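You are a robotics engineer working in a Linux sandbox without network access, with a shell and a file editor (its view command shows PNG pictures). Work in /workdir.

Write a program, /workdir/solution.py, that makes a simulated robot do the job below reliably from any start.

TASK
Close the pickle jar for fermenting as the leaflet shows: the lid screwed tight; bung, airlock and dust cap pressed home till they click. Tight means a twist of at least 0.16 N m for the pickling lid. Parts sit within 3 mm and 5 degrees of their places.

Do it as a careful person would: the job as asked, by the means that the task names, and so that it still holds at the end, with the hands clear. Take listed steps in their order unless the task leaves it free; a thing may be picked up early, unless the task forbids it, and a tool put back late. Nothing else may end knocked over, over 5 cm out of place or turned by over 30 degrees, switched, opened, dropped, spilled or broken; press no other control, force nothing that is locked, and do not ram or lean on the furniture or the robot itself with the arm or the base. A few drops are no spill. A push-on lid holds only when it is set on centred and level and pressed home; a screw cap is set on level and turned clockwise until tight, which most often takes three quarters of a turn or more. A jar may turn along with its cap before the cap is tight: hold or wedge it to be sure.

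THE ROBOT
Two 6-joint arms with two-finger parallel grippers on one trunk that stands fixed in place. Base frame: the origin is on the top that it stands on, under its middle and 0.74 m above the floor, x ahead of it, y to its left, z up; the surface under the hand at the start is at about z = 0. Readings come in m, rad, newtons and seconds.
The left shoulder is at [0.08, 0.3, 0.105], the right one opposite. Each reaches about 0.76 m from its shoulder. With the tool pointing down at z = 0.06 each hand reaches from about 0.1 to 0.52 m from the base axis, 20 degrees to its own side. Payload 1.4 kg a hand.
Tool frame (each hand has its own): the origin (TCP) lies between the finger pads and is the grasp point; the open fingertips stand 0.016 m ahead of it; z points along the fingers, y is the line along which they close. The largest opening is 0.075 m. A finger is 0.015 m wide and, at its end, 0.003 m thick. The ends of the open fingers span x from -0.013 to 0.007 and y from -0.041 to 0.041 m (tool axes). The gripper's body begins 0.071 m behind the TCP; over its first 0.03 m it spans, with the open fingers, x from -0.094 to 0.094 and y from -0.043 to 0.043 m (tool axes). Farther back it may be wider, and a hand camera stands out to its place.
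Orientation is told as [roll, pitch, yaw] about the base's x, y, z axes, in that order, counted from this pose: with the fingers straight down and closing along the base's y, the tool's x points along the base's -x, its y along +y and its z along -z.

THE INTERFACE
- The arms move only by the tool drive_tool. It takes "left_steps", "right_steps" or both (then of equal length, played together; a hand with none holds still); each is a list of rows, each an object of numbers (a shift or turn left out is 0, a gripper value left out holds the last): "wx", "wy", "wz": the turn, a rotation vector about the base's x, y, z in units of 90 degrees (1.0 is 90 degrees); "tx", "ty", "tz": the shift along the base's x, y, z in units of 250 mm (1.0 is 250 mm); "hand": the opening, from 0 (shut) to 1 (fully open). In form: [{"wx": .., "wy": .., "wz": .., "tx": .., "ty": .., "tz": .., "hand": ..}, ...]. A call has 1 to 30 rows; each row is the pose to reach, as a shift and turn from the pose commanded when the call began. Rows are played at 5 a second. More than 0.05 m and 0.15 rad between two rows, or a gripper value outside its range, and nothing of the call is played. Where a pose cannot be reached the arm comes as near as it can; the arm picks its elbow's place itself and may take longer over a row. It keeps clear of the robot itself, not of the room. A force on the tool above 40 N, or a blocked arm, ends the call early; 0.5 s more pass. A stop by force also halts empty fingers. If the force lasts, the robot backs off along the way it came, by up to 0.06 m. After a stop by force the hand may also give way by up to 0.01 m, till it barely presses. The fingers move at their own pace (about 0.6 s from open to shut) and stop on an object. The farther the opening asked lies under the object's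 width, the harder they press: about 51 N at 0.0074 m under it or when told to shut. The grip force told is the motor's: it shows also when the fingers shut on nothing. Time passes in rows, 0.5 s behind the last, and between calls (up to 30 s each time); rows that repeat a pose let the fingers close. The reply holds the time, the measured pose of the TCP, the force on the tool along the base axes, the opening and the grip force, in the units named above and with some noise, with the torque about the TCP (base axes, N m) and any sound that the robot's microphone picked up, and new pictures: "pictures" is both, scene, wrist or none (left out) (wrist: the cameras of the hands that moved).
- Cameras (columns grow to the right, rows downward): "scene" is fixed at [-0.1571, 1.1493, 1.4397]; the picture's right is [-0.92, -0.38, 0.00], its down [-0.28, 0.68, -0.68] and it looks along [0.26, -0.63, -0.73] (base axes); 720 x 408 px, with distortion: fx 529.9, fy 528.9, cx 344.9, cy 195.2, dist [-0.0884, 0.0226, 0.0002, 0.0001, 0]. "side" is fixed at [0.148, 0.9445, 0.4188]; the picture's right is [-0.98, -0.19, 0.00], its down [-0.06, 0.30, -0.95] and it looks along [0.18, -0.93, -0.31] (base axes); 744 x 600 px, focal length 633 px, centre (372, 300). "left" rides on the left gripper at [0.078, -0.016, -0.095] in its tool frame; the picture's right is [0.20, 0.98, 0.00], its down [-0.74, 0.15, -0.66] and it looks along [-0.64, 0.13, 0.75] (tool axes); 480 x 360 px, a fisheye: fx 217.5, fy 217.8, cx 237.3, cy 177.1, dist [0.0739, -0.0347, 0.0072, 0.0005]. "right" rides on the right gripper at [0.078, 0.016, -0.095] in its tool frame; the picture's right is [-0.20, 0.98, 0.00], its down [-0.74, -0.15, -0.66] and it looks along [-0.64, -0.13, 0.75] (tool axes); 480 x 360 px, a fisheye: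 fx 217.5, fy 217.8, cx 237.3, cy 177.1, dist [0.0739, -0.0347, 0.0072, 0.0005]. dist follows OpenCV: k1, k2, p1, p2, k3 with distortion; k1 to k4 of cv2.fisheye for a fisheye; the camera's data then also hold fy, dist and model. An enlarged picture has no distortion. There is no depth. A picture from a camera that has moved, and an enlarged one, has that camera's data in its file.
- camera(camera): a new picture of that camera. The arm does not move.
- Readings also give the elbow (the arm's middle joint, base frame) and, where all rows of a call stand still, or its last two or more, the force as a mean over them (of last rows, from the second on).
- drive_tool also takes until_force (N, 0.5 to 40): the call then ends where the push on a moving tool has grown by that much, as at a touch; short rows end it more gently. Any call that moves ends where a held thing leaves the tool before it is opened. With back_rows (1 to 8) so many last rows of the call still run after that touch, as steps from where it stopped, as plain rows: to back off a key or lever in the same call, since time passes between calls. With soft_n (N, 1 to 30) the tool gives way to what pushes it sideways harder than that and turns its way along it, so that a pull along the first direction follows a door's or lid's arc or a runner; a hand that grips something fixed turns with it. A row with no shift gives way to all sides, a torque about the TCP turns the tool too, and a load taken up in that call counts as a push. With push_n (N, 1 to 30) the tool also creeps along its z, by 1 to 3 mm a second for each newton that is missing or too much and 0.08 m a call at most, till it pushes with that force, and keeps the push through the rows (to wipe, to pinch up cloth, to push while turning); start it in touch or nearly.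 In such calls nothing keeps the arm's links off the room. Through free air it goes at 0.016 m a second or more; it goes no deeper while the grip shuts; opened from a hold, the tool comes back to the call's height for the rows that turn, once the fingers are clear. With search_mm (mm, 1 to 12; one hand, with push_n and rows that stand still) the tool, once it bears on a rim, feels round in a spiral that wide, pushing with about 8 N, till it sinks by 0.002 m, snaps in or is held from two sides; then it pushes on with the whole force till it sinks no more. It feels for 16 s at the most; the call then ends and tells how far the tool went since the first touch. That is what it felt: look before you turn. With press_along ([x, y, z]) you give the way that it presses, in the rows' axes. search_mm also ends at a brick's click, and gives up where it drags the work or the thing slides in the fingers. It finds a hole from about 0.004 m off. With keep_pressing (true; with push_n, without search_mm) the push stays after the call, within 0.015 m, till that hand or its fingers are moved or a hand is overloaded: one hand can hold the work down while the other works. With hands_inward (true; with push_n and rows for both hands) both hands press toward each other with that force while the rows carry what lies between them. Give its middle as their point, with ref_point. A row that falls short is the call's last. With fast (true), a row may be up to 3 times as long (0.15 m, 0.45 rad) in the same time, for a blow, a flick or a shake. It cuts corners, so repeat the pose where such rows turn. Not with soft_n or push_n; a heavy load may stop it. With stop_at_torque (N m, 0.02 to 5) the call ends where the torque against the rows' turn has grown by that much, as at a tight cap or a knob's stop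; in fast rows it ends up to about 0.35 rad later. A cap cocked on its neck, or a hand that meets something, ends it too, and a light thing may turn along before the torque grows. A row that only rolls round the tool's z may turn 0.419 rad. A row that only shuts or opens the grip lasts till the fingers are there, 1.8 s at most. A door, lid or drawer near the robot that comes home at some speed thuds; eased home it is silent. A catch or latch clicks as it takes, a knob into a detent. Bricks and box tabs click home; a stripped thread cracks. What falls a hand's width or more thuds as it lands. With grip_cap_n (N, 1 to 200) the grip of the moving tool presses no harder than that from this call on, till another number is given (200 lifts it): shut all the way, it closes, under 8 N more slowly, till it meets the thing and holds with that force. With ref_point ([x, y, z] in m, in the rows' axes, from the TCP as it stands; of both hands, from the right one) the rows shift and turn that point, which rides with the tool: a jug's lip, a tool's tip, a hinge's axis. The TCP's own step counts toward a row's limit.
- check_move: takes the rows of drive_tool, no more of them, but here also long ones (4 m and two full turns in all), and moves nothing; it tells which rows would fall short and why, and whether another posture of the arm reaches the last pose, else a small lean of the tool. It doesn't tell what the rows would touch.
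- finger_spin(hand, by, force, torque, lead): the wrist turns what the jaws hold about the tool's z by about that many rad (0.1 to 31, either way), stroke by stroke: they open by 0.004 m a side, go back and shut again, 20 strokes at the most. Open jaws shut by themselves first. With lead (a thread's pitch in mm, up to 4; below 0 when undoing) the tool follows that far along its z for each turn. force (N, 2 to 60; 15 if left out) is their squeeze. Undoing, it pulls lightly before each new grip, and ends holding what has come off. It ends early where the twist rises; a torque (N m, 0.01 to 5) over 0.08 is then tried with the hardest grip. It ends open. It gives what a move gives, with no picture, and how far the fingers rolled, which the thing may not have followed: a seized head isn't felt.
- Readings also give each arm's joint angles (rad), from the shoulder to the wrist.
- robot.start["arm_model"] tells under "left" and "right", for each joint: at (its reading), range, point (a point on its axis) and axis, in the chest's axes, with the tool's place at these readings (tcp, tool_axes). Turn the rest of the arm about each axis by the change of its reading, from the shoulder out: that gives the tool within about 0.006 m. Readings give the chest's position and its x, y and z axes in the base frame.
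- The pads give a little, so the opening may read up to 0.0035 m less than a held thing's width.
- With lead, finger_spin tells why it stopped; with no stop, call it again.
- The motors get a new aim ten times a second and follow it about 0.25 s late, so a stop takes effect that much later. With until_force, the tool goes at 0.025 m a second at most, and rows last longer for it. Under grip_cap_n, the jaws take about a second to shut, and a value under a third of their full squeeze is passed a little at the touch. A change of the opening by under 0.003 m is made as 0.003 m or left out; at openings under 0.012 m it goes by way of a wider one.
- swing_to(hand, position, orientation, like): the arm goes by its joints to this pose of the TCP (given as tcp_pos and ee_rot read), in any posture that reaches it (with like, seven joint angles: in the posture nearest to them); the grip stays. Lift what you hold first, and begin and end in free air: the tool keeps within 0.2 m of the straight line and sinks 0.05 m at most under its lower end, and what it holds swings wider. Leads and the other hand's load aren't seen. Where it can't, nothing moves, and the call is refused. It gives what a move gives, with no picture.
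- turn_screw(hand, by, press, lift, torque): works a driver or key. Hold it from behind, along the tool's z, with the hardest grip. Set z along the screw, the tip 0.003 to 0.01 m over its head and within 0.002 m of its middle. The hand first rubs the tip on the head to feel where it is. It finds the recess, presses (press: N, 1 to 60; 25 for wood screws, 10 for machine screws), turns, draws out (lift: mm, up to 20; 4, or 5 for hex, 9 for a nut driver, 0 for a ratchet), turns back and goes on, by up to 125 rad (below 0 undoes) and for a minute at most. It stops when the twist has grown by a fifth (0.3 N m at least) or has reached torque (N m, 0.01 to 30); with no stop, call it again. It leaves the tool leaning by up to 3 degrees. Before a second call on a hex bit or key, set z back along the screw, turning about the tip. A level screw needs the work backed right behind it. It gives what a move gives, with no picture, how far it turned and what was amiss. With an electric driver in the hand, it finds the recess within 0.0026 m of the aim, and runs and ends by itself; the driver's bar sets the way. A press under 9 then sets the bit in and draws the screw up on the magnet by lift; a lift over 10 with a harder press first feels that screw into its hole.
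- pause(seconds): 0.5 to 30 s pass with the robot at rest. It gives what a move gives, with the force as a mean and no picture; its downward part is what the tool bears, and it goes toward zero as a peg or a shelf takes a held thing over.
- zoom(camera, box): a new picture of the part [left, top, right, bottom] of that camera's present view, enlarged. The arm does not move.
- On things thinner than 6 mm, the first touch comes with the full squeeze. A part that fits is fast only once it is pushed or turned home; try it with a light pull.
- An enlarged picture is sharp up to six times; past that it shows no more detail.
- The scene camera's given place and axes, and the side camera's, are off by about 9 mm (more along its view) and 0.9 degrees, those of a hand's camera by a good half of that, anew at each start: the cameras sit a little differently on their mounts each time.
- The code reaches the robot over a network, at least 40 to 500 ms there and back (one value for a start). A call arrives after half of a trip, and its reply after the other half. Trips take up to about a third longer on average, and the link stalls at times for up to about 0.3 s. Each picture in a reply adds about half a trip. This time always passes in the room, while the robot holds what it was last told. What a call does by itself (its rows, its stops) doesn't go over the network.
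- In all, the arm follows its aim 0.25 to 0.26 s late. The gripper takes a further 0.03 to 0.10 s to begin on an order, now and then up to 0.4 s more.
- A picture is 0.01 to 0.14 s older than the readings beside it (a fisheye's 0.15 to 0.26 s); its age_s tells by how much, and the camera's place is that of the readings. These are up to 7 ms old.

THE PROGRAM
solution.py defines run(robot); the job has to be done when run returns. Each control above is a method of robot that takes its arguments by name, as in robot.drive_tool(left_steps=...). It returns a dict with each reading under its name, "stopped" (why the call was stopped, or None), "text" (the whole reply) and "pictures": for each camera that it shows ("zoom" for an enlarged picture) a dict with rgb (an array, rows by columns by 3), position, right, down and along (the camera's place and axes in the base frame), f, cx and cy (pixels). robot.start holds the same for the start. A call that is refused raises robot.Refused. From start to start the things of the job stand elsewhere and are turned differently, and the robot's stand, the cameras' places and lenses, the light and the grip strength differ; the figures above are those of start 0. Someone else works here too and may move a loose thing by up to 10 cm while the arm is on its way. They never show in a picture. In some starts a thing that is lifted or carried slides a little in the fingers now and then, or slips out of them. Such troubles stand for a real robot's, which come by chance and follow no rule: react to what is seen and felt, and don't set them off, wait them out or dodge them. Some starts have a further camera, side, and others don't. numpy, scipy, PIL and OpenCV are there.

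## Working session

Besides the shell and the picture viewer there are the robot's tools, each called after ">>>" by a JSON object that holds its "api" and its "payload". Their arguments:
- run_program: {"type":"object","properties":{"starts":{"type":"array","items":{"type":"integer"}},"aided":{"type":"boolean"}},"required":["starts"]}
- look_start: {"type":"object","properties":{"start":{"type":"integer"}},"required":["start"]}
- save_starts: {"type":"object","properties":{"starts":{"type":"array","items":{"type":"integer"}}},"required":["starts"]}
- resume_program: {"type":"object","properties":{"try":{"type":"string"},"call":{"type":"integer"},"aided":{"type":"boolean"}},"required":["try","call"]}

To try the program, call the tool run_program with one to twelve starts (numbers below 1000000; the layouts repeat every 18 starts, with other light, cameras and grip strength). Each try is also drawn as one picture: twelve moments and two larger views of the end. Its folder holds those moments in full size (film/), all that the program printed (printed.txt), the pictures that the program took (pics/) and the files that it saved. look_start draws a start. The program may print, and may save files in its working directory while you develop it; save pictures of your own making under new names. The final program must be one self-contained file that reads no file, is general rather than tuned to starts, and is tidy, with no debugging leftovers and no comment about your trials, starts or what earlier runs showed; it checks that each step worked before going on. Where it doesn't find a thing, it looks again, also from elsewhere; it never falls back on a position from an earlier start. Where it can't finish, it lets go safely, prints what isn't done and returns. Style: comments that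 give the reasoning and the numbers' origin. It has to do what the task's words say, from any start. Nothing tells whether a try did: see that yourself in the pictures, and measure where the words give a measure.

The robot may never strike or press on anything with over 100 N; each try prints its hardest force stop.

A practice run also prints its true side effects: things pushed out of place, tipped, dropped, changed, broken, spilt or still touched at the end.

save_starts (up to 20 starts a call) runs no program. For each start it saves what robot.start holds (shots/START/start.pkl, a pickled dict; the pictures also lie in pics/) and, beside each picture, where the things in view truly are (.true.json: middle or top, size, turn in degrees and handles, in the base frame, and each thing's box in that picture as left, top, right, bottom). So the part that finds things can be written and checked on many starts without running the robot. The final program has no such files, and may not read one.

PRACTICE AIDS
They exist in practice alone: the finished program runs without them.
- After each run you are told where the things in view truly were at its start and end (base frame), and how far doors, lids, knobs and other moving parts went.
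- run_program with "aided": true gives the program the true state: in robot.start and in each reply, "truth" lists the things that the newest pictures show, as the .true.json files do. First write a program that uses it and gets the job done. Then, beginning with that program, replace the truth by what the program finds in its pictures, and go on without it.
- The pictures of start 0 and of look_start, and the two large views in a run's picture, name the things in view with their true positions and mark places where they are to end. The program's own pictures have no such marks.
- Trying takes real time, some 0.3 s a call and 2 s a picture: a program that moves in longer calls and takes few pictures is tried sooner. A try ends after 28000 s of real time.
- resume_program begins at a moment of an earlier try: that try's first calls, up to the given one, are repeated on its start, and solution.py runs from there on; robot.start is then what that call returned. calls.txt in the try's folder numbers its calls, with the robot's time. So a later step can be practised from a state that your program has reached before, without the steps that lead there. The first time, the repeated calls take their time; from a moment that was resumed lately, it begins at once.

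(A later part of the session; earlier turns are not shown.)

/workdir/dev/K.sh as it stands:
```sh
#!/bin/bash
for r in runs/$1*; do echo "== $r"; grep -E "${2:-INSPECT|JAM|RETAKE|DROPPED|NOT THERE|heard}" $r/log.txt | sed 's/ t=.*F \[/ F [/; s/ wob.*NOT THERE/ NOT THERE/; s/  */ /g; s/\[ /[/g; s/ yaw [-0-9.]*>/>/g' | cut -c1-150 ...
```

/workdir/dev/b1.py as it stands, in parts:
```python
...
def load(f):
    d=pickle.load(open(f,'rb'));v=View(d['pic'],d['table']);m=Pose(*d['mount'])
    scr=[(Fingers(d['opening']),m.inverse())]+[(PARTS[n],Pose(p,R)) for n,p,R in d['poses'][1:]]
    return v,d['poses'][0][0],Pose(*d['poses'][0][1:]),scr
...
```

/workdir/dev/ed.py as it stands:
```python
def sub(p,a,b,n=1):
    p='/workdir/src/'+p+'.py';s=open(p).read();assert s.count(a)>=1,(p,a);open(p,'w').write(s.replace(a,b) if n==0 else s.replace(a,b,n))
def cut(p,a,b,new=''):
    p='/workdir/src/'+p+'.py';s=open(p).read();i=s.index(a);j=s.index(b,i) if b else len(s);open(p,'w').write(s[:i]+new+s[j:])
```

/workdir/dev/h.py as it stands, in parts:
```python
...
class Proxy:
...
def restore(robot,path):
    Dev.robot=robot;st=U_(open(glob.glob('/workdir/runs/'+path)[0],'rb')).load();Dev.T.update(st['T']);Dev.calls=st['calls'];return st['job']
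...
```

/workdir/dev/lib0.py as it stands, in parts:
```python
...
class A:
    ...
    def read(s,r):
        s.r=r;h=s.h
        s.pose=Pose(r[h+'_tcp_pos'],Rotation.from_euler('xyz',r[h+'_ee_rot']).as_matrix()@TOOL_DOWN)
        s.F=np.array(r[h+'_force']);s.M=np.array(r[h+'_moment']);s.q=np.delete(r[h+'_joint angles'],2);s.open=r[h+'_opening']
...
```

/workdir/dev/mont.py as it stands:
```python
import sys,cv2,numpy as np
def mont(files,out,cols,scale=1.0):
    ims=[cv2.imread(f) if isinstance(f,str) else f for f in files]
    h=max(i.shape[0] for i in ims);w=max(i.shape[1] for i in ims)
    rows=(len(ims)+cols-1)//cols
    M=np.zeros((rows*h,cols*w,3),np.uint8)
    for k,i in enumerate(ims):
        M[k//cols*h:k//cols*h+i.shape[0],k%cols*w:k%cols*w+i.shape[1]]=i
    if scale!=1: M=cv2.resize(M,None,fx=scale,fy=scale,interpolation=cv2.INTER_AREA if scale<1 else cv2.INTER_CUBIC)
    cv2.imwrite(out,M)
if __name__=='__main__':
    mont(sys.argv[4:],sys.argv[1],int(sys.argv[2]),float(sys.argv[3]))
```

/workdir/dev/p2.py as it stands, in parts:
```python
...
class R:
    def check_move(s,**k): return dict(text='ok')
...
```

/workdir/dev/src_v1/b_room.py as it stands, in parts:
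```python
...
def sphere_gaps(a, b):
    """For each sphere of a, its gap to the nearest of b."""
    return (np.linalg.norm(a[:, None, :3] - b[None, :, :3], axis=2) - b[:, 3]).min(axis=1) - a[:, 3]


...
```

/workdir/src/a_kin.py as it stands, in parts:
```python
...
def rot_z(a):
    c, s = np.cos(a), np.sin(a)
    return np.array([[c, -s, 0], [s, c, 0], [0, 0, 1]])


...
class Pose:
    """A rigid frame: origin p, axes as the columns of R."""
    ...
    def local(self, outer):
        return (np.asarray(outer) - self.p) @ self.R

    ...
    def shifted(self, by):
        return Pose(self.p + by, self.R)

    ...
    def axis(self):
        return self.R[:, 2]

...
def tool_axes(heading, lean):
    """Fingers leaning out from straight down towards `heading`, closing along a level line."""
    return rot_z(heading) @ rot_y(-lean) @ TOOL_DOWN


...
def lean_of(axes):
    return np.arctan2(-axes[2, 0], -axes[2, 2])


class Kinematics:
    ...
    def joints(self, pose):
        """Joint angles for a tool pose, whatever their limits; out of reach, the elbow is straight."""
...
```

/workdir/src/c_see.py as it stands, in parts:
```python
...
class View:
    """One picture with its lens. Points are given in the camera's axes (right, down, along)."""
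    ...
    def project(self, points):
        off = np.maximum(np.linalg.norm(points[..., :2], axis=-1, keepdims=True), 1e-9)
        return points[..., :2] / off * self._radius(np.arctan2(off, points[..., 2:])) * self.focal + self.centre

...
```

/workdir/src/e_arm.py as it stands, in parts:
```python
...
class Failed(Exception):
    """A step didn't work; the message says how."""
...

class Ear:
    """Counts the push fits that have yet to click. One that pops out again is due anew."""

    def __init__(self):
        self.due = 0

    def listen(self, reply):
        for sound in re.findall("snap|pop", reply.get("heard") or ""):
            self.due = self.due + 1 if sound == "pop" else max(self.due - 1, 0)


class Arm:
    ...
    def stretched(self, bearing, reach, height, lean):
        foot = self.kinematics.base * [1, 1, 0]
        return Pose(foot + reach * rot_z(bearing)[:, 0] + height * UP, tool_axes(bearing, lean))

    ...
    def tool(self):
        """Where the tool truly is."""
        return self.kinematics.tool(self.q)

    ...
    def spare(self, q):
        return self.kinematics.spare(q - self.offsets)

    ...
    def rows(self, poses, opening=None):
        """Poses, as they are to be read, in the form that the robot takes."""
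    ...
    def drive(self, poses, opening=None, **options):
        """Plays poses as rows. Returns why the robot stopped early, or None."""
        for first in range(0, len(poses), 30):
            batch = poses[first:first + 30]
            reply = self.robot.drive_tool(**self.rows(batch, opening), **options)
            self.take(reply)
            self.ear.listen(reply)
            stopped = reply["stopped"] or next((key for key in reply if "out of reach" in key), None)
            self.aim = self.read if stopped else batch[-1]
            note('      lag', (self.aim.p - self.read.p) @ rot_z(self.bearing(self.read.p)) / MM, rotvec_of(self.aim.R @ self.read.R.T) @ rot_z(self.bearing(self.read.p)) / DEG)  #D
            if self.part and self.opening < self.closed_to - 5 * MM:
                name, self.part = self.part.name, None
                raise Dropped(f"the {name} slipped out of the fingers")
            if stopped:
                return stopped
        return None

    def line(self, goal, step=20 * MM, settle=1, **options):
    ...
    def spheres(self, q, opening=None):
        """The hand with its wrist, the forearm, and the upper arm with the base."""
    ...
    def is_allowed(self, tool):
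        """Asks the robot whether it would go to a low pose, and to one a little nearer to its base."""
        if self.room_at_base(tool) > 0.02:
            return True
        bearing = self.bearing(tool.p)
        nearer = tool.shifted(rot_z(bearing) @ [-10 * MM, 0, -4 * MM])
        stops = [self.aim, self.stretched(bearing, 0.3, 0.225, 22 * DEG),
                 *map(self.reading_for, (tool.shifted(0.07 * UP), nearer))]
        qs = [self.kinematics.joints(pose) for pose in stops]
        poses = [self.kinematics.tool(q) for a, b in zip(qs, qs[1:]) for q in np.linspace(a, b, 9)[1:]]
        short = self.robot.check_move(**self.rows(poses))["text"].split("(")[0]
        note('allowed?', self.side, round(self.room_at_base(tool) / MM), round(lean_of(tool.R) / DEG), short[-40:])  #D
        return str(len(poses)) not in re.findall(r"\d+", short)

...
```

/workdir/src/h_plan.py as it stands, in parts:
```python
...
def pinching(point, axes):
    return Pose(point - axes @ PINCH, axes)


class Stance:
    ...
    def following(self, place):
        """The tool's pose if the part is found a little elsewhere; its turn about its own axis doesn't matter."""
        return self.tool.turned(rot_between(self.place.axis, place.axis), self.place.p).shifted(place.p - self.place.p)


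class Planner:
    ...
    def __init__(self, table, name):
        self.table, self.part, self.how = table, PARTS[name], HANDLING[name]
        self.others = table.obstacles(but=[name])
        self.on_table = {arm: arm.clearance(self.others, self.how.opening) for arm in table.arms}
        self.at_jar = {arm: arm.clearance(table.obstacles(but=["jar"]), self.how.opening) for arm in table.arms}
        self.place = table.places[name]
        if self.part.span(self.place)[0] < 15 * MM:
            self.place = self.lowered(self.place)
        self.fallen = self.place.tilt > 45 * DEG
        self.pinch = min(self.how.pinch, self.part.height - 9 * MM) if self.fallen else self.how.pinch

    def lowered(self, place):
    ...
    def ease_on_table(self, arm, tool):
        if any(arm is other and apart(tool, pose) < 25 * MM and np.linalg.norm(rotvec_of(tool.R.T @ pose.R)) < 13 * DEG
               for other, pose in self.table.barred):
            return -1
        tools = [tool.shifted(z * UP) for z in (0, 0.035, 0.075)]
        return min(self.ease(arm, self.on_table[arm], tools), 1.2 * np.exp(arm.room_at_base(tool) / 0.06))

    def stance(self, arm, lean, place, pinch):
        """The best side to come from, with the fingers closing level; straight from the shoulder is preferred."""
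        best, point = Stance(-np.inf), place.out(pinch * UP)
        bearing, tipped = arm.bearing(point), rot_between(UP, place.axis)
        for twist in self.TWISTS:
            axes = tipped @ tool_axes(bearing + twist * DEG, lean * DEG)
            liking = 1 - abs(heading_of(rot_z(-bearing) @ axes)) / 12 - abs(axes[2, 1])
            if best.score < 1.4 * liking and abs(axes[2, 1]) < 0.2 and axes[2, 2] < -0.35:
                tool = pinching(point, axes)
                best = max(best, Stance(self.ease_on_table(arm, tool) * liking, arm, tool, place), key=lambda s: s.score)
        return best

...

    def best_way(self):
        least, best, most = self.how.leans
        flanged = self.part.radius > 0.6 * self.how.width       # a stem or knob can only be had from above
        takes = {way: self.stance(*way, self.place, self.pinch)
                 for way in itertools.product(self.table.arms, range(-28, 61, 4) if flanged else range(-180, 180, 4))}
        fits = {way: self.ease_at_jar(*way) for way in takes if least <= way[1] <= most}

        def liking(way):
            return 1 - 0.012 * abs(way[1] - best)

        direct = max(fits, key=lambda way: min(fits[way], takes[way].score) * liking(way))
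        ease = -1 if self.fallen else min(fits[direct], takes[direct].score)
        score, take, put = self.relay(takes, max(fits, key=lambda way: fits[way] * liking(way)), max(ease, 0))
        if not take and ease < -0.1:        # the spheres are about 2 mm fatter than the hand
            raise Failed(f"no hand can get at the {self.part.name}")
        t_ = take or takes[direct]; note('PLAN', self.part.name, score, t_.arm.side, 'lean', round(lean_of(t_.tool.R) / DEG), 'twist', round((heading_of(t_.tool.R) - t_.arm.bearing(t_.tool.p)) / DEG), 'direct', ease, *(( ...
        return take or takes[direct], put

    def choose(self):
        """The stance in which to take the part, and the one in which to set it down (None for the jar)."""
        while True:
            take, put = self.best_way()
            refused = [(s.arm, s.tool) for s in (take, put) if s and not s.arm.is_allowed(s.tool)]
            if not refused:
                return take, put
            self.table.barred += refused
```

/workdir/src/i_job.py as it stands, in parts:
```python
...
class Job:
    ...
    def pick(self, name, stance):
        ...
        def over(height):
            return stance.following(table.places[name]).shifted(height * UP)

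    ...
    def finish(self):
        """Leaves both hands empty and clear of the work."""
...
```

View /workdir/runs/024_start1/film.png

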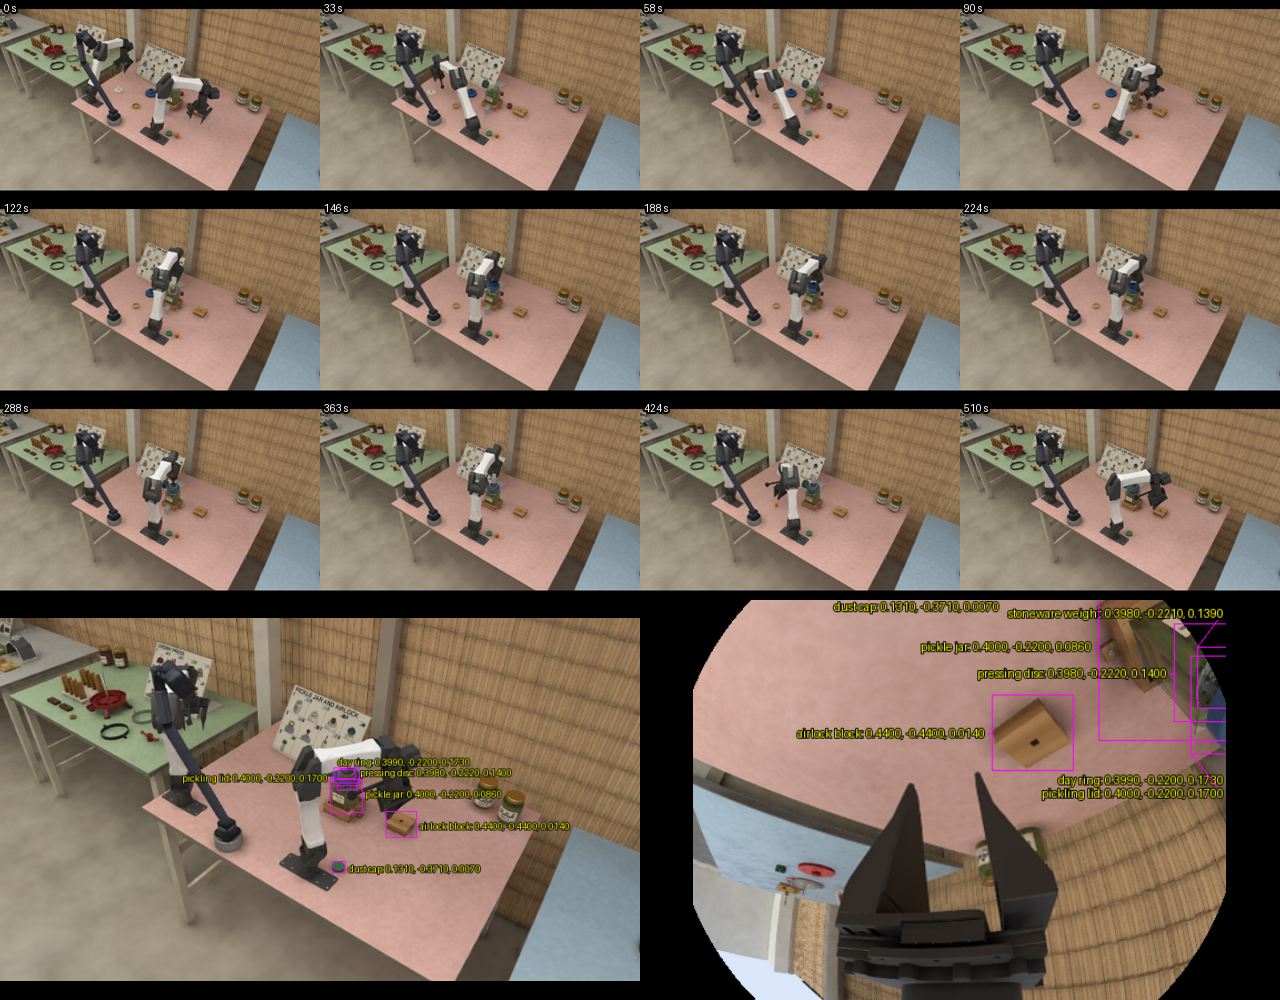

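```bash
cd /workdir && cat runs/018_start1/solution.py; python - <<'EOF'
import pickle,collections,re
d=pickle.load(open('runs/018_start1/cm.pkl','rb'))
print(len(d),d[0])
c=collections.Counter(re.sub(r'[\d.]+(, )?','',x[-1] if isinstance(x[-1],str) else str(x[-1]))[:300] for x in d)
for k,v in c.most_common(12): print(v,k)
EOF
```

```text
exec(open('/workdir/dev/h.py').read())
def run(robot):
    job=Job(robot);rnd=np.random.default_rng(1);out=[];t0=time.time()
    while len(out)<500 and time.time()-t0<420:
        arm=job.arms[len(out)%4>0];k=arm.kinematics;sg=np.sign(k.base[1])
        foot=np.array([rnd.uniform(.08,.26),sg*rnd.uniform(-.15,.5),0]);tw=rnd.uniform(-130,130)*DEG;le=rnd.uniform(-10,60)*DEG
        ax=tool_axes(arm.bearing(foot)+tw,le)
        tools=[pinching(foot+z*UP,ax) for z in np.linspace(.14,.0,15)]
        tools=[t for t in tools if k.spare(k.joints(t))>0.03]
        if len(tools)<6 or tools[-1].p[2]>.03: continue
        q0=k.joints(arm.read);q1=k.joints(tools[0])
        qm=k.joints(arm.stretched(k.sense*q1[0],.25,.25,20*DEG));qm[4:]=q1[4:]
        path=[k.tool(q) for q in [*np.linspace(q0,qm,8)[1:],*np.linspace(qm,q1,7)[1:-1]]]
        rows=[dict(zip(("tx","ty","tz","wx","wy","wz"),np.r_[(p.p-arm.aim.p)/.25,rotvec_of(p.R@arm.aim.R.T)/(np.pi/2)].tolist())) for p in path+tools]
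        try: r=robot.check_move(**{arm.side+'_steps':rows})
        except robot.Refused as e: print(e);continue
        out.append((arm.side,[k.joints(t) for t in path+tools],len(path),r['text']))
        if len(out)<3: print(r)
    pickle.dump(out,open('cm.pkl','wb'));print(len(out),time.time()-t0)
500 ('left', [array([0.17987974, 0.35202087, 1.3452413 , 1.39101943, 1.6147293 ,
       0.22822075]), array([0.35553692, 0.27392797, 1.35689881, 1.40816235, 1.66163733,
       0.45021897]), array([0.5311941 , 0.19583508, 1.36855632, 1.42530527, 1.70854536,
       0.67221718]), array([0.70685128, 0.11774218, 1.38021383, 1.44244819, 1.75545339,
       0.8942154 ]), array([0.88250846, 0.03964929, 1.39187133, 1.45959111, 1.80236142,
       1.11621362]), array([ 1.05816564, -0.03844361,  1.40352884,  1.47673404,  1.84926945,
        1.33821183]), array([ 1.23382283, -0.1165365 ,  1.41518635,  1.49387696,  1.89617748,
        1.56021005]), array([ 1.23382283, -0.14798215,  1.50575573,  1.49236683,  1.89617748,
        1.56021005]), array([ 1.23382283, -0.1794278 ,  1.59632511,  1.4908567 ,  1.89617748,
        1.56021005]), array([ 1.23382283, -0.21087345,  1.68689449,  1.48934658,  1.89617748,
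        1.56021005]), array([ 1.23382283, -0.2423191 ,  1.77746386,  1.48783645,  1.89617748,
        1.56021005]), array([ 1.23382283, -0.27376474,  1.86803324,  1.48632632,  1.89617748,
        1.56021005]), array([ 1.23382283, -0.30521039,  1.95860262,  1.4848162 ,  1.89617748,
        1.56021005]), array([ 1.23382283, -0.31051238,  2.00223678,  1.44648402,  1.89617748,
        1.56021005]), array([ 1.23382283, -0.31437885,  2.04469912,  1.40788816,  1.89617748,
        1.56021005]), array([ 1.23382283, -0.31677168,  2.08603477,  1.36894533,  1.89617748,
        1.56021005]), array([ 1.23382283, -0.31764333,  2.12627874,  1.32957302,  1.89617748,
        1.56021005]), array([ 1.23382283, -0.31693707,  2.16545672,  1.28968878,  1.89617748,
        1.56021005]), array([ 1.23382283, -0.31458715,  2.20358569,  1.24920988,  1.89617748,
        1.56021005]), array([ 1.23382283, -0.31051893,  2.24067434,  1.20805301,  1.89617748,
        1.56021005]), array([ 1.23382283, -0.30464908,  2.27672331,  1.1661342 ,  1.89617748,
        1.56021005]), array([ 1.23382283, -0.29688589,  2.31172532,  1.123369  ,  1.89617748,
        1.56021005]), array([ 1.23382283, -0.28712968,  2.34566522,  1.07967288,  1.89617748,
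        1.56021005]), array([ 1.23382283, -0.27527347,  2.37851991,  1.03496198,  1.89617748,
        1.56021005]), array([ 1.23382283, -0.26120396,  2.41025822,  0.98915417,  1.89617748,
        1.56021005]), array([ 1.23382283, -0.24480301,  2.4408408 ,  0.94217064,  1.89617748,
        1.56021005]), array([ 1.23382283, -0.22594947,  2.47021994,  0.89393796,  1.89617748,
        1.56021005])], 12, 'every row is in reach')
321 every row is in reach
45 right hand would fall short: row  (row : the arm would meet the robot's body; short by  m and  rad; no clear posture reaches the last pose from here)
29 right hand would fall short: row  (row : the arm would meet the robot's body; short by  m and  rad; no clear posture reaches the last pose from here; it does with the tool turned by [-] rad about the base axes)
21 left hand would fall short: row  (row : the arm would meet the robot's body; short by  m and  rad; no clear posture reaches the last pose from here)
20 right hand would fall short: row  (row : the arm would meet the robot's body; short by  m and  rad; no clear posture reaches the last pose from here; it does with the tool turned by [--] rad about the base axes)
13 right hand would fall short: row  (row : the arm would meet the robot's body; short by  m and  rad; no clear posture reaches the last pose from here; it does with the tool turned by [] rad about the base axes)
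10 right hand would fall short: row  (row : the arm would meet the robot's body; short by  m and  rad; no clear posture reaches the last pose from here; it does with the tool turned by [---] rad about the base axes)
9 left hand would fall short: row  (row : the arm would meet the robot's body; short by  m and  rad; no clear posture reaches the last pose from here; it does with the tool turned by [-] rad about the base axes)
7 left hand would fall short: row  (row : the arm would meet the robot's body; short by  m and  rad; no clear posture reaches the last pose from here; it does with the tool turned by [] rad about the base axes)
7 right hand would fall short: row  (row : the arm would meet the robot's body; short by  m and  rad; another posture of the arm reaches the last pose)
4 left hand would fall short: row  (row : the arm would meet the robot's body; short by  m and  rad; no clear posture reaches the last pose from here; it does with the tool turned by [--] rad about the base axes)
4 right hand would fall short: row  (row : joint  at its end ( is at the shoulder); short by  m and  rad; another posture of the arm reaches the last pose)
```

```bash
cd /workdir && cat dev/c6.py | head -40; ls -t dev/*.py | head -8
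```

```text
__name__='x'
exec(open('/workdir/dev/c1.py').read())
np.set_printoptions(precision=0)
bd+=[('right',np.array([-1.107, -0.436,  2.379, 1.29, 1.536, 0.44])),('right',np.array([1.482, -0.789,  2.686, 0.689, 2.234, 0.723]))]
un=[(s,q) for s,q in bd if min(gaps(s,q).values())>.007]
k=A['right'].kinematics
def rel(L):
    P=[k.tool(q) for s,q in L];P=[p for p in P if np.linalg.norm(p.p[:2]-k.base[:2])<.33];return np.array([p.R for p in P]),np.array([p.p for p in P])-k.base*[1,1,0]
RU,pU=rel(un);RO,pO=rel(ok);rnd=np.random.default_rng(0)
def d(R,p,x):
    w=R@x[:3]+p
    return np.linalg.norm(np.maximum(np.c_[np.abs(w[:,:2]),w[:,2]]-x[3:],0),axis=1)
def sc(x):
    du=d(RU,pU,x);do=np.partition(d(RO,pO,x),2)[2]
    return (1/(1+((du-do)/.005)**2)).sum()*(do>.001),do
for t in range(10):
    x=rnd.normal(size=6)*.04+[-.04,0,-.08,0.04,0.1,0.1];s=sc(x)
    for i in range(3000):
        y=np.clip(x+rnd.normal(size=6)*rnd.choice([.03,.01,.003]),-.3,.3);u=sc(y)
        if u[0]>=s[0]: x,s=y,u
    print(len(un),round(s[0],1),round(s[1]*1e3),x*1e3)
dev/p2.py
dev/ed.py
dev/slides.py
dev/c6.py
dev/c5.py
dev/c4.py
dev/c3.py
dev/c2.py
```

```bash
cd /workdir && cat > solution.py <<'EOF'
exec(open('/workdir/dev/h.py').read())
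def run(robot):
    job=Job(robot);out=[];t0=time.time();arm=job.arms[1];k=arm.kinematics
    for be,le,tw,sd in itertools.product((-45,0,-80,45),(-40,-28,-16,0,16,32,44),(-110,-80,-50,-20,0,20,50,80,110),(0,)):
        if time.time()-t0>500: break
        ax=tool_axes((be+tw)*DEG,le*DEG)
        rs=np.linspace(.2,.067,20)
        tools=[pinching(k.base*[1,1,0]+r*rot_z(be*DEG)[:,0]+.0095*UP,ax) for r in rs]
        q0=k.joints(arm.read);q1=k.joints(tools[0])
        if k.spare(q1)<0: continue
        qm=k.joints(arm.stretched(k.sense*q1[0],.28,.22,20*DEG));qm[4:]=q1[4:]
        path=[k.tool(q) for q in [*np.linspace(q0,qm,6)[1:],*np.linspace(qm,q1,7)[1:-1]]]
        try: r=robot.check_move(**arm.rows(path+tools,.06))
        except robot.Refused as e: print(e);continue
        out.append((be,le,tw,[k.joints(t) for t in path+tools],len(path),r['text']))
    pickle.dump(out,open('cm.pkl','wb'));print(len(out),time.time()-t0)
EOF
```

```text
(no output)
```

>>> {"api": "run_program", "payload": {"starts": [1], "aided": true}}

```text
start 1: the program ran to its end; ended at 12 s after 236 calls; force stops 0; side effects: none; picture: runs/025_start1/film.png
truly, at the start (base frame, m): pressing disc middle [0.287, 0.231, 0.02], turned -99.0 degrees; stoneware weight middle [0.451, -0.343, 0.014], turned 55.0 degrees; day ring middle [0.217, -0.016, 0.006], turned -100.0 degrees; airlock bell middle [0.139, -0.428, 0.017], turned -114.0 degrees; pickling lid middle [0.409, -0.014, 0.021], turned -177.0 degrees; rubber bung middle [0.545, -0.218, 0.013], turned 61.0 degrees; airlock middle [0.281, -0.252, 0.038], turned 58.0 degrees; dust cap middle [0.131, -0.371, 0.007], turned 177.0 degrees; airlock block middle [0.44, -0.44, 0.014], turned -90.0 degrees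; pickle jar middle [0.4, -0.22, 0.086], turned -90.0 degrees; pickling leaflet middle [0.63, 0.053, 0.133], turned -98.0 degrees
truly, at the end (base frame, m): pressing disc middle [0.287, 0.231, 0.02], turned -99.0 degrees; stoneware weight middle [0.451, -0.343, 0.014], turned 55.0 degrees; day ring middle [0.217, -0.016, 0.006], turned -100.0 degrees; airlock bell middle [0.139, -0.428, 0.017], turned -114.0 degrees; pickling lid middle [0.409, -0.014, 0.021], turned -177.0 degrees; rubber bung middle [0.545, -0.218, 0.013], turned 61.0 degrees; airlock middle [0.281, -0.252, 0.038], turned 58.0 degrees; dust cap middle [0.131, -0.371, 0.007], turned 177.0 degrees; airlock block middle [0.44, -0.44, 0.014], turned -90.0 degrees; pickle jar middle [0.4, -0.22, 0.086], turned -90.0 degrees; pickling leaflet middle [0.63, 0.053, 0.133], turned -98.0 degrees
236 54.4799165725708
```

```bash
cd /workdir && python - <<'EOF'
import pickle,re,numpy as np
d=pickle.load(open('runs/025_start1/cm.pkl','rb'))
rs=np.linspace(200,67,20)
T={}
for be,le,tw,qs,n,t in d:
    rows=[int(x) for x in re.findall(r'\d+',t.split('(')[0])]
    why=' ' if not rows else 'b' if 'body' in t else 'j' if 'joint' in t else '?'
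    rows2=[r for r in rows if r>n]
    T[be,le,tw]=(f'{rs[min(rows2)-n-1]:4.0f}' if rows2 else '  ok')+why+('*' if rows and rows[0]<=n else ' ')
for be in (-45,0,-80,45):
    print('bearing',be,'  first refused radius; twist',(-110,-80,-50,-20,0,20,50,80,110))
    for le in (-40,-28,-16,0,16,32,44): print(f'{le:4d}',*[T.get((be,le,tw),'   -  ') for tw in (-110,-80,-50,-20,0,20,50,80,110)])
EOF
```

```text
bearing -45   first refused radius; twist (-110, -80, -50, -20, 0, 20, 50, 80, 110)
 -40  172b   137b   116b    88b    74b    81b    88b    88b   109b 
 -28  172b   137b   116b    95b    95b   102b   102b    95b   116b 
 -16  172b   130b   123b   102b   123b   123b   109b   109b   123b 
   0  151b   130b   130b   116b   158b   158b   109b   123b   137b 
  16  130b   130b   130b   144b   193b   186b   116b   123b   137b 
  32    -    123b   137b   144b   200b   200b   179b   144b     -  
  44    -    158j   130b   151b   200b*  200b   179b   158j     -  
bearing 0   first refused radius; twist (-110, -80, -50, -20, 0, 20, 50, 80, 110)
 -40  130b    88b    ok     ok     74b    74b    88b    95b   130b 
 -28  130b    95b    67b    74b    95b   102b   102b    95b   137b 
 -16  130b   109b    67b    88b   123b   123b   109b   109b   137b 
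   0  130b   123b   102b   116b   158b   158b   109b   123b   130b 
  16  130b   123b   123b   144b   193b   186b   116b   123b   130b 
  32    -    123b   130b   172b   200b   200b   137b   123b     -  
  44    -    158j   123b   179b   200b*  193b   151b   151j     -  
bearing -80   first refused radius; twist (-110, -80, -50, -20, 0, 20, 50, 80, 110)
 -40  200j*  151b   123b    95b    81b    81b    88b   130b   165b 
 -28  179j*  158b   130b   102b    95b   102b   102b   137b   165b 
 -16  200j*  158b   137b   109b   123b   123b   109b   144b   158b 
   0  200j*  158b   144b   116b   158b   158b   123b   158b   158b 
  16  200j*  158b   158b   144b   193b   186b   144b   165b   158b 
  32    -    158b   172b   151b   200b   200b   165b   165b     -  
  44    -    158j   186b   165b   200b*  200b   179b   165b     -  
bearing 45   first refused radius; twist (-110, -80, -50, -20, 0, 20, 50, 80, 110)
 -40  116b    74b    ok     ok     74b    95b   116b   144b   179b 
 -28  123b    95b    ok     74b    95b   102b   116b   137b   179b 
 -16  130b   109b    67b    88b   123b   123b   123b   137b   172b 
   0  130b   123b   102b   116b   158b   158b   130b   137b   158b 
  16  130b   130b   116b   144b   193b   186b   137b   130b   130b 
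  32    -    144b   130b   200b   200b   200b   137b   123b     -  
  44    -    158b   137b   200b   200b*  186b   137b   151j     -  
```

```bash
cd /workdir && cat > dev/c7.py <<'EOF'
exec(open('/workdir/dev/h.py').read())
class R: start=pickle.load(open('shots/1/start.pkl','rb'))
job=Job(R);arm=job.arms[1]
d=pickle.load(open('runs/025_start1/cm.pkl','rb'))
T={}
for be,le,tw,qs,n,t in d:
    rows=[r for r in map(int,re.findall(r'\d+',t.split('(')[0])) if r>n]
    if rows and 'body' in t and min(rows)>n+1:
        q=(qs[min(rows)-1]+qs[min(rows)-2])/2
        h,f,u=arm.spheres(q,.06);g=sphere_gaps(h,u)
        T[be,le,tw]=f'{g.min()*1e3:4.0f}({g.argmin():2d})'
for be in (-45,0):
    print('bearing',be,(-110,-80,-50,-20,0,20,50,80,110))
    for le in (-40,-28,-16,0,16,32,44): print(f'{le:4d}',*[T.get((be,le,tw),'    -   ') for tw in (-110,-80,-50,-20,0,20,50,80,110)])
EOF
python dev/c7.py; for r in runs/01[1347]* runs/024*; do grep -m40 'measure' $r/log.txt | grep -v 'NOT THERE' | tail -1 | sed 's/.* off //; s/TUMB.*//'; done
```

```text
bearing -45 (-110, -80, -50, -20, 0, 20, 50, 80, 110)
 -40   60(32)   54(25)   37(44)    5(44)  -14(44)  -15(44)  -14(44)  -10(44)    2(14)
 -28   57(32)   46(30)   35(44)   -3(44)  -16(44)  -17(44)  -10(44)    4(44)    8(34)
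 -16   55(35)   32(30)   40(44)   -7(44)  -11(44)  -16(44)   -5(44)   14(14)   11(34)
   0   33(31)   23(30)   37(30)   -9(44)   -7(44)   -9(44)    1(44)   17(14)   20(37)
  16   16(38)   20(30)   19(32)   -6(44)   -7(44)  -11(44)    6(34)   13(34)   22(40)
  32     -      13(31)   13(32)   -4(44)     -        -      47(44)   33(15)     -   
  44     -        -       4(32)    0(44)     -        -      48(34)     -        -   
bearing 0 (-110, -80, -50, -20, 0, 20, 50, 80, 110)
 -40   22(30)    6(16)     -        -     -14(44)  -21(44)  -14(44)   -4(44)   22(14)
 -28   19(32)   11(25)   -5(16)  -18(44)  -16(44)  -17(44)  -10(44)    4(44)   26(34)
 -16   18(32)   14(30)   -6(16)  -16(44)  -11(44)  -16(44)   -5(44)   14(14)   24(34)
   0   14(35)   17(30)   11(32)   -9(44)   -7(44)   -9(44)    1(44)   17(14)   14(37)
  16   16(38)   13(32)   13(32)   -6(44)   -7(44)  -11(44)    6(34)   13(34)   16(40)
  32     -      13(31)    7(32)   10(44)     -        -      13(34)   13(15)     -   
  44     -        -      -2(32)   13(44)     -      -9(44)   22(34)     -        -   
[50]    t=99 r 15r [-7.5,-34.8,-21.2] [-9.3,2.,-0.4]  -> [163.5,126.1,46.9] F [0.2,1.,5.6] M [-0.13,-0.01,-0.01] o 46.5 50.6 stopped in row 7 (right hand): the force on the tool passed its limit at 41 N (the readings are from after the stop); the commanded pose is now the measured one {'stops so far': '7, the hardest at 46 N', 'stopped in row 7 (right hand)': 'the force on the tool passed its limit at 41 N (the readings are from after the stop); the commanded pose is now the measured one'}
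[52]    t=90 r 11r [-10.7,-24.2,-12.9] [-6.3,2.7,0.2]  -> [214.,63.7,34.5] F [0.,0.1,6.] M [-0.15,0.14,-0.06] o 45.4 54.9 stopped in row 5 (right hand): the force on the tool passed its limit at 45 N (the readings are from after the stop); the commanded pose is now the measured one {'stops so far': '7, the hardest at 45 N', 'stopped in row 5 (right hand)': 'the force on the tool passed its limit at 45 N (the readings are from after the stop); the commanded pose is now the measured one'}
[51]    t=110 l 20r [-43.6,19.4,-30.3] [4.8,11.9,0.8]  -> [527.5,103.9,46.] F [0.5,-0.7,4.9] M [0.08,0.14,-0.01] o 45.5 50.5 stopped in row 11 (left hand): the force on the tool passed its limit at 41 N (the readings are from after the stop); the commanded pose is now the measured one {'stops so far': '7, the hardest at 43 N', 'stopped in row 11 (left hand)': 'the force on the tool passed its limit at 41 N (the readings are from after the stop); the commanded pose is now the measured one'}
[-0.   0.6 -0.2  2.5  0.7 -3.8] 
[ 0.   0.1 -0.1  2.7  0.3 -2.5] 
[ 0.   0.2 -0.4  1.6 -0.9  5.1] 
[-0.   0.9 -0.7  2.1 -0.3 -2.5] 
[ 0.   0.4 -0.1  1.8 -2.9  0.4] 
[-0.   0.5 -1.   2.9 -1.2 -3.6] 
[-0.   0.1 -0.5  1.2  0.2 -0. ] 
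[-0.   0.1  0.6  1.4 -1.  -2.4] 
[-0.   0.   0.6  3.7  2.2  0.5] 
[-0.  -0.5 -0.5  0.2  0.3 -0.6] 
[ 0.   0.2 -0.8  1.4 -4.8  0.7] 
[-0.  -0.3  0.2  5.  -0.2  2. ] 
[-0.   0.2 -1.1  1.5  2.4 -2.9] 
[ 0.   0.6 -0.2  2.9 -0.6 -1.8] 
[-0.   0.6  0.4  4.8  1.7 -0.5]  
[-0.   0.2 -0.6  0.6  1.5 -0.1] 
[ 0.  -0.1 -0.4  1.1 -1.4  1.9]  
[-0.  -0.3  0.1  1.1  0.6  1.8]  
[-0.   0.3 -1.1  1.4  1.5 -4.8] 
```

```bash
cd /workdir && cat > /tmp/e.py <<'EOF'
exec(open('/workdir/dev/ed.py').read())
sub('e_arm','''class Ear:''','''def backed_off(tool, height):
    """Straight up; or along the fingers if they point back, since above them there may be the arm's own shoulder."""
    return tool.shifted(height * (UP if lean_of(tool.R) > 0 else tool.axis / tool.axis[2]))


class Ear:''')
sub('e_arm',"[-10 * MM, 0, -4 * MM])","[-7 * MM, 0, -3 * MM])")
sub('e_arm',"(tool.shifted(0.07 * UP), nearer)","(backed_off(tool, 0.07), nearer)")
sub('e_arm','''return str(len(poses)) not in re.findall(r"\\d+", short)''','''return all(int(row) < 16 for row in re.findall(r"\\d+", short))        # from row 16 on it closes in''')
sub('h_plan',"tools = [tool.shifted(z * UP) for z in (0, 0.035, 0.075)]","tools = [backed_off(tool, height) for height in (0, 0.035, 0.075)]")
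sub('h_plan',"for other, pose in self.table.barred):","for other, pose in self.table.barred + self.refused):")
sub('h_plan',"        self.fallen = self.place.tilt > 45 * DEG\n","        self.fallen = self.place.tilt > 45 * DEG\n        self.refused = []       # arms with poses that the robot won't take\n")
sub('h_plan','''    def stance(self, arm, lean, place, pinch):
        """The best side to come from, with the fingers closing level; straight from the shoulder is preferred."""''','''    def stance(self, arm, lean, place, pinch, outward=0.0):
        """The best side to come from, with the fingers closing level; straight from the shoulder is preferred."""''')
sub('h_plan',"tool = pinching(point, axes)\n                best","tool = pinching(point + outward * axes[:, ::2] @ (rot_z(bearing)[:, 0] @ axes[:, ::2]), axes)\n                best")
sub('h_plan',"def best_way(self):","def best_way(self, outward):")
sub('h_plan',"self.stance(*way, self.place, self.pinch)\n","self.stance(*way, self.place, self.pinch, outward)\n")
sub('h_plan',"ease = -1 if self.fallen else","ease = -1 if self.fallen or outward else")
sub('h_plan','''            raise Failed(f"no hand can get at the {self.part.name}")
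''','''            return None
''')
cut('h_plan','        while True:\n            take, put',None,'''        for outward in (0, 7 * MM):     # right by the arm's base, the pads' corners have to do
            self.refused = []
            while way := self.best_way(outward):
                refused = [(stance.arm, stance.tool) for stance in way if stance and not stance.arm.is_allowed(stance.tool)]
                if not refused:
                    return way
                self.refused += refused
        raise Failed(f"no hand can get at the {self.part.name}")
''')
sub('i_job',"return stance.following(table.places[name]).shifted(height * UP)","return backed_off(stance.following(table.places[name]), height)")
EOF
python /tmp/e.py; python --version; cat > solution.py <<'EOF'
exec(open('/workdir/dev/h.py').read())
def run(robot):
    job=restore(Proxy(robot),'024_start1/state_281_*.pkl')
    job.fit('cap');job.finish()
EOF
```

```text
Python 3.13.15
```

>>> {"api": "resume_program", "payload": {"try": "024_start1", "call": 281, "aided": true}}

```text
start 1: the program ran to its end; ended at 600 s after 68 calls; force stops 0; side effects: none; picture: runs/026_start1/film.png
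truly, at the start (base frame, m): pressing disc middle [0.287, 0.231, 0.02], turned -99.0 degrees; stoneware weight middle [0.451, -0.343, 0.014], turned 55.0 degrees; day ring middle [0.217, -0.016, 0.006], turned -100.0 degrees; airlock bell middle [0.139, -0.428, 0.017], turned -114.0 degrees; pickling lid middle [0.409, -0.014, 0.021], turned -177.0 degrees; rubber bung middle [0.545, -0.218, 0.013], turned 61.0 degrees; airlock middle [0.281, -0.252, 0.038], turned 58.0 degrees; dust cap middle [0.131, -0.371, 0.007], turned 177.0 degrees; airlock block middle [0.44, -0.44, 0.014], turned -90.0 degrees; pickle jar middle [0.4, -0.22, 0.086], turned -90.0 degrees; pickling leaflet middle [0.63, 0.053, 0.133], turned -98.0 degrees
truly, at the end (base frame, m): pressing disc middle [0.398, -0.222, 0.14], turned -162.0 degrees; stoneware weight middle [0.398, -0.221, 0.139], turned 173.0 degrees; day ring middle [0.399, -0.22, 0.173], turned -150.0 degrees; airlock bell middle [0.4, -0.221, 0.23], turned -98.0 degrees; pickling lid middle [0.4, -0.22, 0.17], turned 67.0 degrees; rubber bung middle [0.4, -0.22, 0.19], turned 6.0 degrees; airlock middle [0.4, -0.22, 0.221], turned -11.0 degrees; dust cap middle [0.4, -0.22, 0.256], turned 169.0 degrees; airlock block middle [0.44, -0.44, 0.014], turned -90.0 degrees; pickle jar middle [0.4, -0.22, 0.086], turned -91.0 degrees; pressing plunger middle [0.4, 0.79, 0.05], turned -90.0 degrees
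```

```bash
cd /workdir; dev/K.sh 026 'JAM|RETAKE|DROPPED|NOT THERE|heard|PLAN|SET DOWN|allowed|measure|held|stopped'
```

```text
== runs/026_start1
[281] PLAN cap 0.25 right lean -24 twist -28 direct -0.65 via [210. -20. 0.] tilt 0.0 lean -24.0
[282] allowed? right -32 -24 t hand would fall short: row 22, 23, 24 
[282] PLAN cap 0.22 right lean -24 twist -48 direct -0.65 via [210. -20. 0.] tilt 0.0 lean -24.0
[283] allowed? right -43 -24 l short: row 18, 19, 20, 21, 22, 23, 24 
[283] PLAN cap 0.18 right lean -12 twist -39 direct -0.65 via [210. -20. 0.] tilt 0.0 lean -12.0
[284] allowed? right -57 -12 fall short: row 19, 20, 21, 22, 23, 24 
[284] PLAN cap 0.17 right lean -28 twist -67 direct -0.65 via [210.1 -20. 0.3] tilt 0.73 lean -27.27
[285] allowed? right -54 -28 l short: row 18, 19, 20, 21, 22, 23, 24 
[285] PLAN cap 0.16 right lean -24 twist 67 direct -0.65 via [210. -20. 0.] tilt 0.0 lean -24.0
[286] allowed? right -59 -24 nd would fall short: row 21, 22, 23, 24 
[286] PLAN cap 0.14 right lean -12 twist -58 direct -0.65 via [210. -20. 0.] tilt 0.0 lean -12.0
[287] allowed? right -68 -12 l short: row 18, 19, 20, 21, 22, 23, 24 
[287] PLAN cap 0.14 right lean -12 twist 58 direct -0.65 via [210. -20. 0.] tilt 0.0 lean -12.0
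[288] allowed? right -68 -12 ould fall short: row 20, 21, 22, 23, 24 
[288] PLAN cap 0.13 right lean 0 twist -30 direct -0.65 via [210. -20. 0.] tilt 0.0 lean -0.0
[289] allowed? right -75 0 fall short: row 19, 20, 21, 22, 23, 24 
[289] PLAN cap 0.12 right lean -28 twist -86 direct -0.65 via [210.1 -20. 0.3] tilt 0.73 lean -27.27
[290] allowed? right -75 -28 l short: row 18, 19, 20, 21, 22, 23, 24 
[290] PLAN cap 0.11 right lean 0 twist -50 direct -0.65 via [210. -20. 0.] tilt 0.0 lean -0.0
[291] allowed? right -83 0 fall short: row 19, 20, 21, 22, 23, 24 
[291] PLAN cap 0.11 right lean 0 twist 50 direct -0.65 via [210. -20. 0.] tilt 0.0 lean -0.0
[292] allowed? right -83 0 fall short: row 19, 20, 21, 22, 23, 24 
[292] PLAN cap 0.11 right lean -16 twist -78 direct -0.65 via [210. -20. 0.] tilt 0.0 lean -16.0
[293] allowed? right -79 -16 l short: row 18, 19, 20, 21, 22, 23, 24 
[293] PLAN cap 0.1 right lean -24 twist 87 direct -0.65 via [210. -20. 0.] tilt 0.0 lean -24.0
[294] allowed? right -80 -24 nd would fall short: row 21, 22, 23, 24 
[294] PLAN cap 0.06 right lean -32 twist -9 direct -0.65 via [210.7 -20.2 1.8] tilt 4.73 lean -27.27
[295] allowed? right -15 -32 every row is in reach
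[298] measure cap sup 0.98 205 wob 0.65 moved [0.8 -0.2 4.7] axis [-0.5 -0.4] err [-5.6 -0.1 2.6] off [0. 0.6 -0.4 1. -0.7 -1. ] 
[300] measure cap sup 0.99 170 wob 0.75 moved [-0.4 -0.1 0. ] axis [-0.2 0. ] err [-6. -0.7 1.9] off [0. 0.7 -0.4 0.8 -0.6 -0.9] 
[302] measure cap sup 0.99 195 wob 0.47 moved [-0.2 -0.1 -0.2] axis [-0.2 0.5] err [-6.2 -0.5 1.5] off [0. 0.8 -0.4 0.8 -0.7 -0.9] 
[306] held cap sup 0.96 170 wob 0.44 moved [-0.1 -0.3 -1. ] 0.82 pinch 0.4 8.85 <cap [-252 -184 66] tilt 1>
[309] held cap sup 0.96 170 wob 0.07 moved [-0. 0. -0.1] 0.02 pinch 0.4 8.77 <cap [-185 196 48] tilt 5>
[311] F [0.5,0.2,0.7] M [0.02,0.05,-0.04] o 42.4 55.1 stopped in row 10 (right hand): the force on the tool changed by as much as was asked; the 
[311] SET DOWN [211. -20.1 2.2] [-4.4 1.6 57.1]
[314] measure cap sup 0.96 196 wob 0.69 moved [0.5 -0.1 -2.9] axis [-2.1 2.8] err [-6.7 6.2 1. ] off [0. 0.9 -0.4 0.6 -2. -1.3] TUMBLED 3 <cap [-184 1
[314] PLAN cap 1.4 right lean 36 twist 0 direct 1.4
[317] measure cap sup 0.81 200 wob 0.18 moved [-1.7 -2.2 1. ] axis [1.2 -1.7] err [-3.9 2.9 0. ] off [0. 1. -0.3 1.4 -0.9 -2.6] TUMBLED 2 <cap [-184 1
[319] measure cap sup 0.8 190 wob 0.09 moved [-0. -0.5 -0.6] axis [0.2 -0.1] err [-3.5 2.1 -0.5] off [0. 1. -0.3 1.5 -0.8 -2.7] TUMBLED 0 <cap [-184 1
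[321] measure cap sup 0.87 187 wob 0.08 moved [-0.1 0.5 -0.3] axis [0.1 -0.1] err [-3.5 2.5 -0.7] off [0. 1. -0.4 1.5 -0.7 -2.8] TUMBLED 0 <cap [-184 
[325] held cap sup 0.92 159 wob 0.05 moved [0.1 0.1 0.1] 0.1 pinch 0.5 8.98 <cap [-187 202 69] tilt 1>
[327] held cap sup 0.88 159 wob 0.07 moved [-0.1 0. -0. ] 0.01 pinch 0.4 8.92 <cap [-2 0 291] tilt 1>
[329] held cap sup 0.89 158 wob 0.07 moved [0. 0. 0.] 0.01 pinch 0.4 8.94 <cap [0 -1 276] tilt 0>
[331] held cap sup 0.9 156 wob 0.07 moved [-0. 0. -0.] 0.0 pinch 0.4 8.92 <cap [0 0 270] tilt 1>
[333] held cap sup 0.88 156 wob 0.07 moved [-0. 0. -0.] 0.01 pinch 0.4 8.92 <cap [0 0 258] tilt 0>
[335] F [-1.1,-0.2,11.9] M [0.05,0.02,-0.04] o 42.6 15.7 {'heard': 'snap'}
```

```bash
cd /workdir && ls runs/026_start1/pics | head; python - <<'EOF'
exec(open('/workdir/dev/h.py').read())
import glob,json
f=sorted(glob.glob('runs/026_start1/pics/*right.png'))[0];print(f)
j=json.load(open(f[:-3]+'json'));j['rgb']=cv2.imread(f)[:,:,::-1];v=View(j)
st=pickle.load(open(glob.glob('runs/026_start1/o/298_cap.pkl')[0],'rb'))
class R: start=pickle.load(open('shots/1/start.pkl','rb'))
arm=Job(R).arms[1];cam=arm.kinematics.tool(st['q'])@Pose(*st['mount'])
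im=cv2.resize(cv2.imread(f),None,fx=2,fy=2)
for z in (0,.01):
  for x in np.linspace(-.036,.036,9):
    for y in np.linspace(-.1,.1,21):
        if abs(x)>.035 or abs(y)>.099:
            p=v.project(cam.local(np.array([.06+x-.0056,-.3+y,z+.0026])));cv2.circle(im,tuple((p*2).astype(int)),1,(0,255,255*(z>0)),-1)
cv2.imwrite('pics/m.jpg',im)
EOF
```

```text
320_zoom.json
320_zoom.png
337_right.json
337_right.png
338_zoom.json
338_zoom.png
340_zoom.json
340_zoom.png
342_zoom.json
342_zoom.png
runs/026_start1/pics/337_right.png
```

View /workdir/pics/m.jpg

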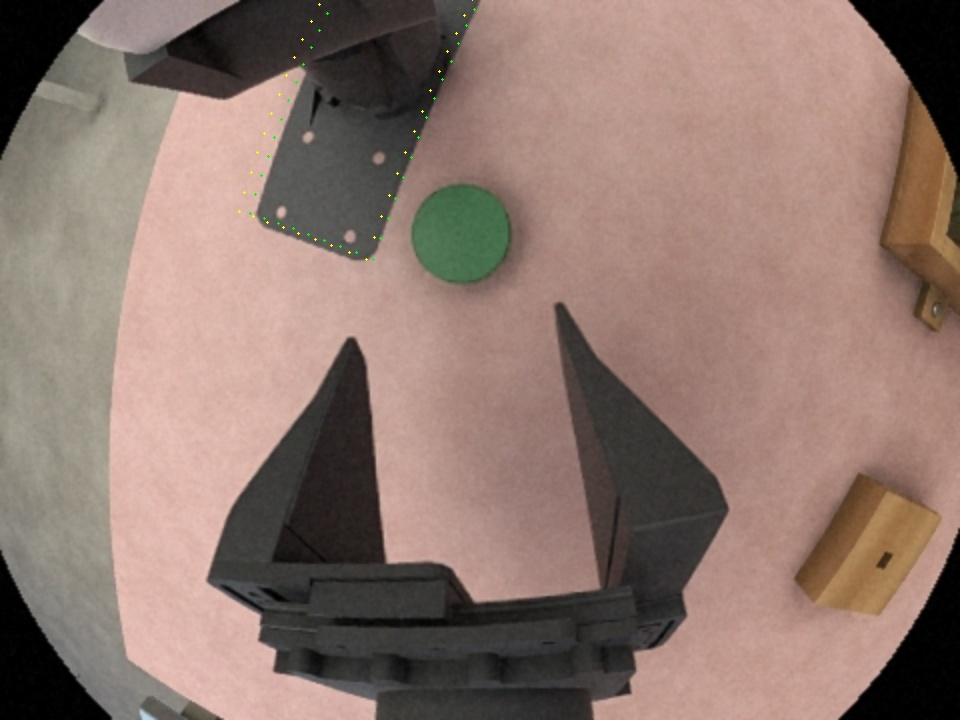

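```bash
cd /workdir && cat > /tmp/e.py <<'EOF'
exec(open('/workdir/dev/ed.py').read())
sub('h_plan',"< 13 * DEG","< 9 * DEG")
EOF
python /tmp/e.py; cat > dev/doc.txt <<'EOF'
"""Closes the pickle jar in the leaflet's order: disc, weight, lid, day ring, bung, airlock, bell, dust cap.

The arms' readings are off by up to 20 mm and 6 degrees, and the snuggest part has under 2 mm of play.
So all is measured with the hand cameras, by fitting the outlines of models to the pictures: a part
against the fingers when it is taken, and against the jar, in one picture, when it is put in. The lid
is turned till its twist stops the hand, and the push fits are pressed till their click is heard.
Each part is looked at once it is let go, and taken hold of again if it isn't home. A part that has
been moved or has slipped out is searched for, stood up if need be, and fetched anew.
"""

EOF
cat > dev/build.py <<'EOF'
import glob,ast,builtins
parts=[''.join(l for l in open(f) if not l.rstrip().endswith('#D')).strip('\n') for f in sorted(glob.glob('/workdir/src/*.py'))]
s=open('/workdir/dev/doc.txt').read()+'\n\n\n'.join(parts)+'\n'
open('/workdir/solution.py','w').write(s);t=ast.parse(s)
loaded={n.id for n in ast.walk(t) if isinstance(n,ast.Name) and isinstance(n.ctx,ast.Load)}|{n.attr for n in ast.walk(t) if isinstance(n,ast.Attribute) and isinstance(n.ctx,ast.Load)}
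stored={n.id for n in ast.walk(t) if isinstance(n,ast.Name) and isinstance(n.ctx,ast.Store)}|{n.name for n in ast.walk(t) if isinstance(n,(ast.FunctionDef,ast.ClassDef))}|{n.arg for n in ast.walk(t) if isinstance(n,ast.arg)}|{(a.asname or a.name) for n in ast.walk(t) if isinstance(n,(ast.Import,ast.ImportFrom)) for a in n.names}
attrs={n.attr for n in ast.walk(t) if isinstance(n,ast.Attribute) and isinstance(n.ctx,ast.Store)}
print('undefined',{n.id for n in ast.walk(t) if isinstance(n,ast.Name)}-stored-set(dir(builtins)))
print('unused',{n for n in (stored|attrs)-loaded if not n.startswith('_')})
print(len(s.splitlines()),'lines; over 120:',sum(len(l)>120 for l in s.splitlines()))
EOF
python dev/build.py
```

```text
undefined {'failure'}
unused set()
1817 lines; over 120: 19
```

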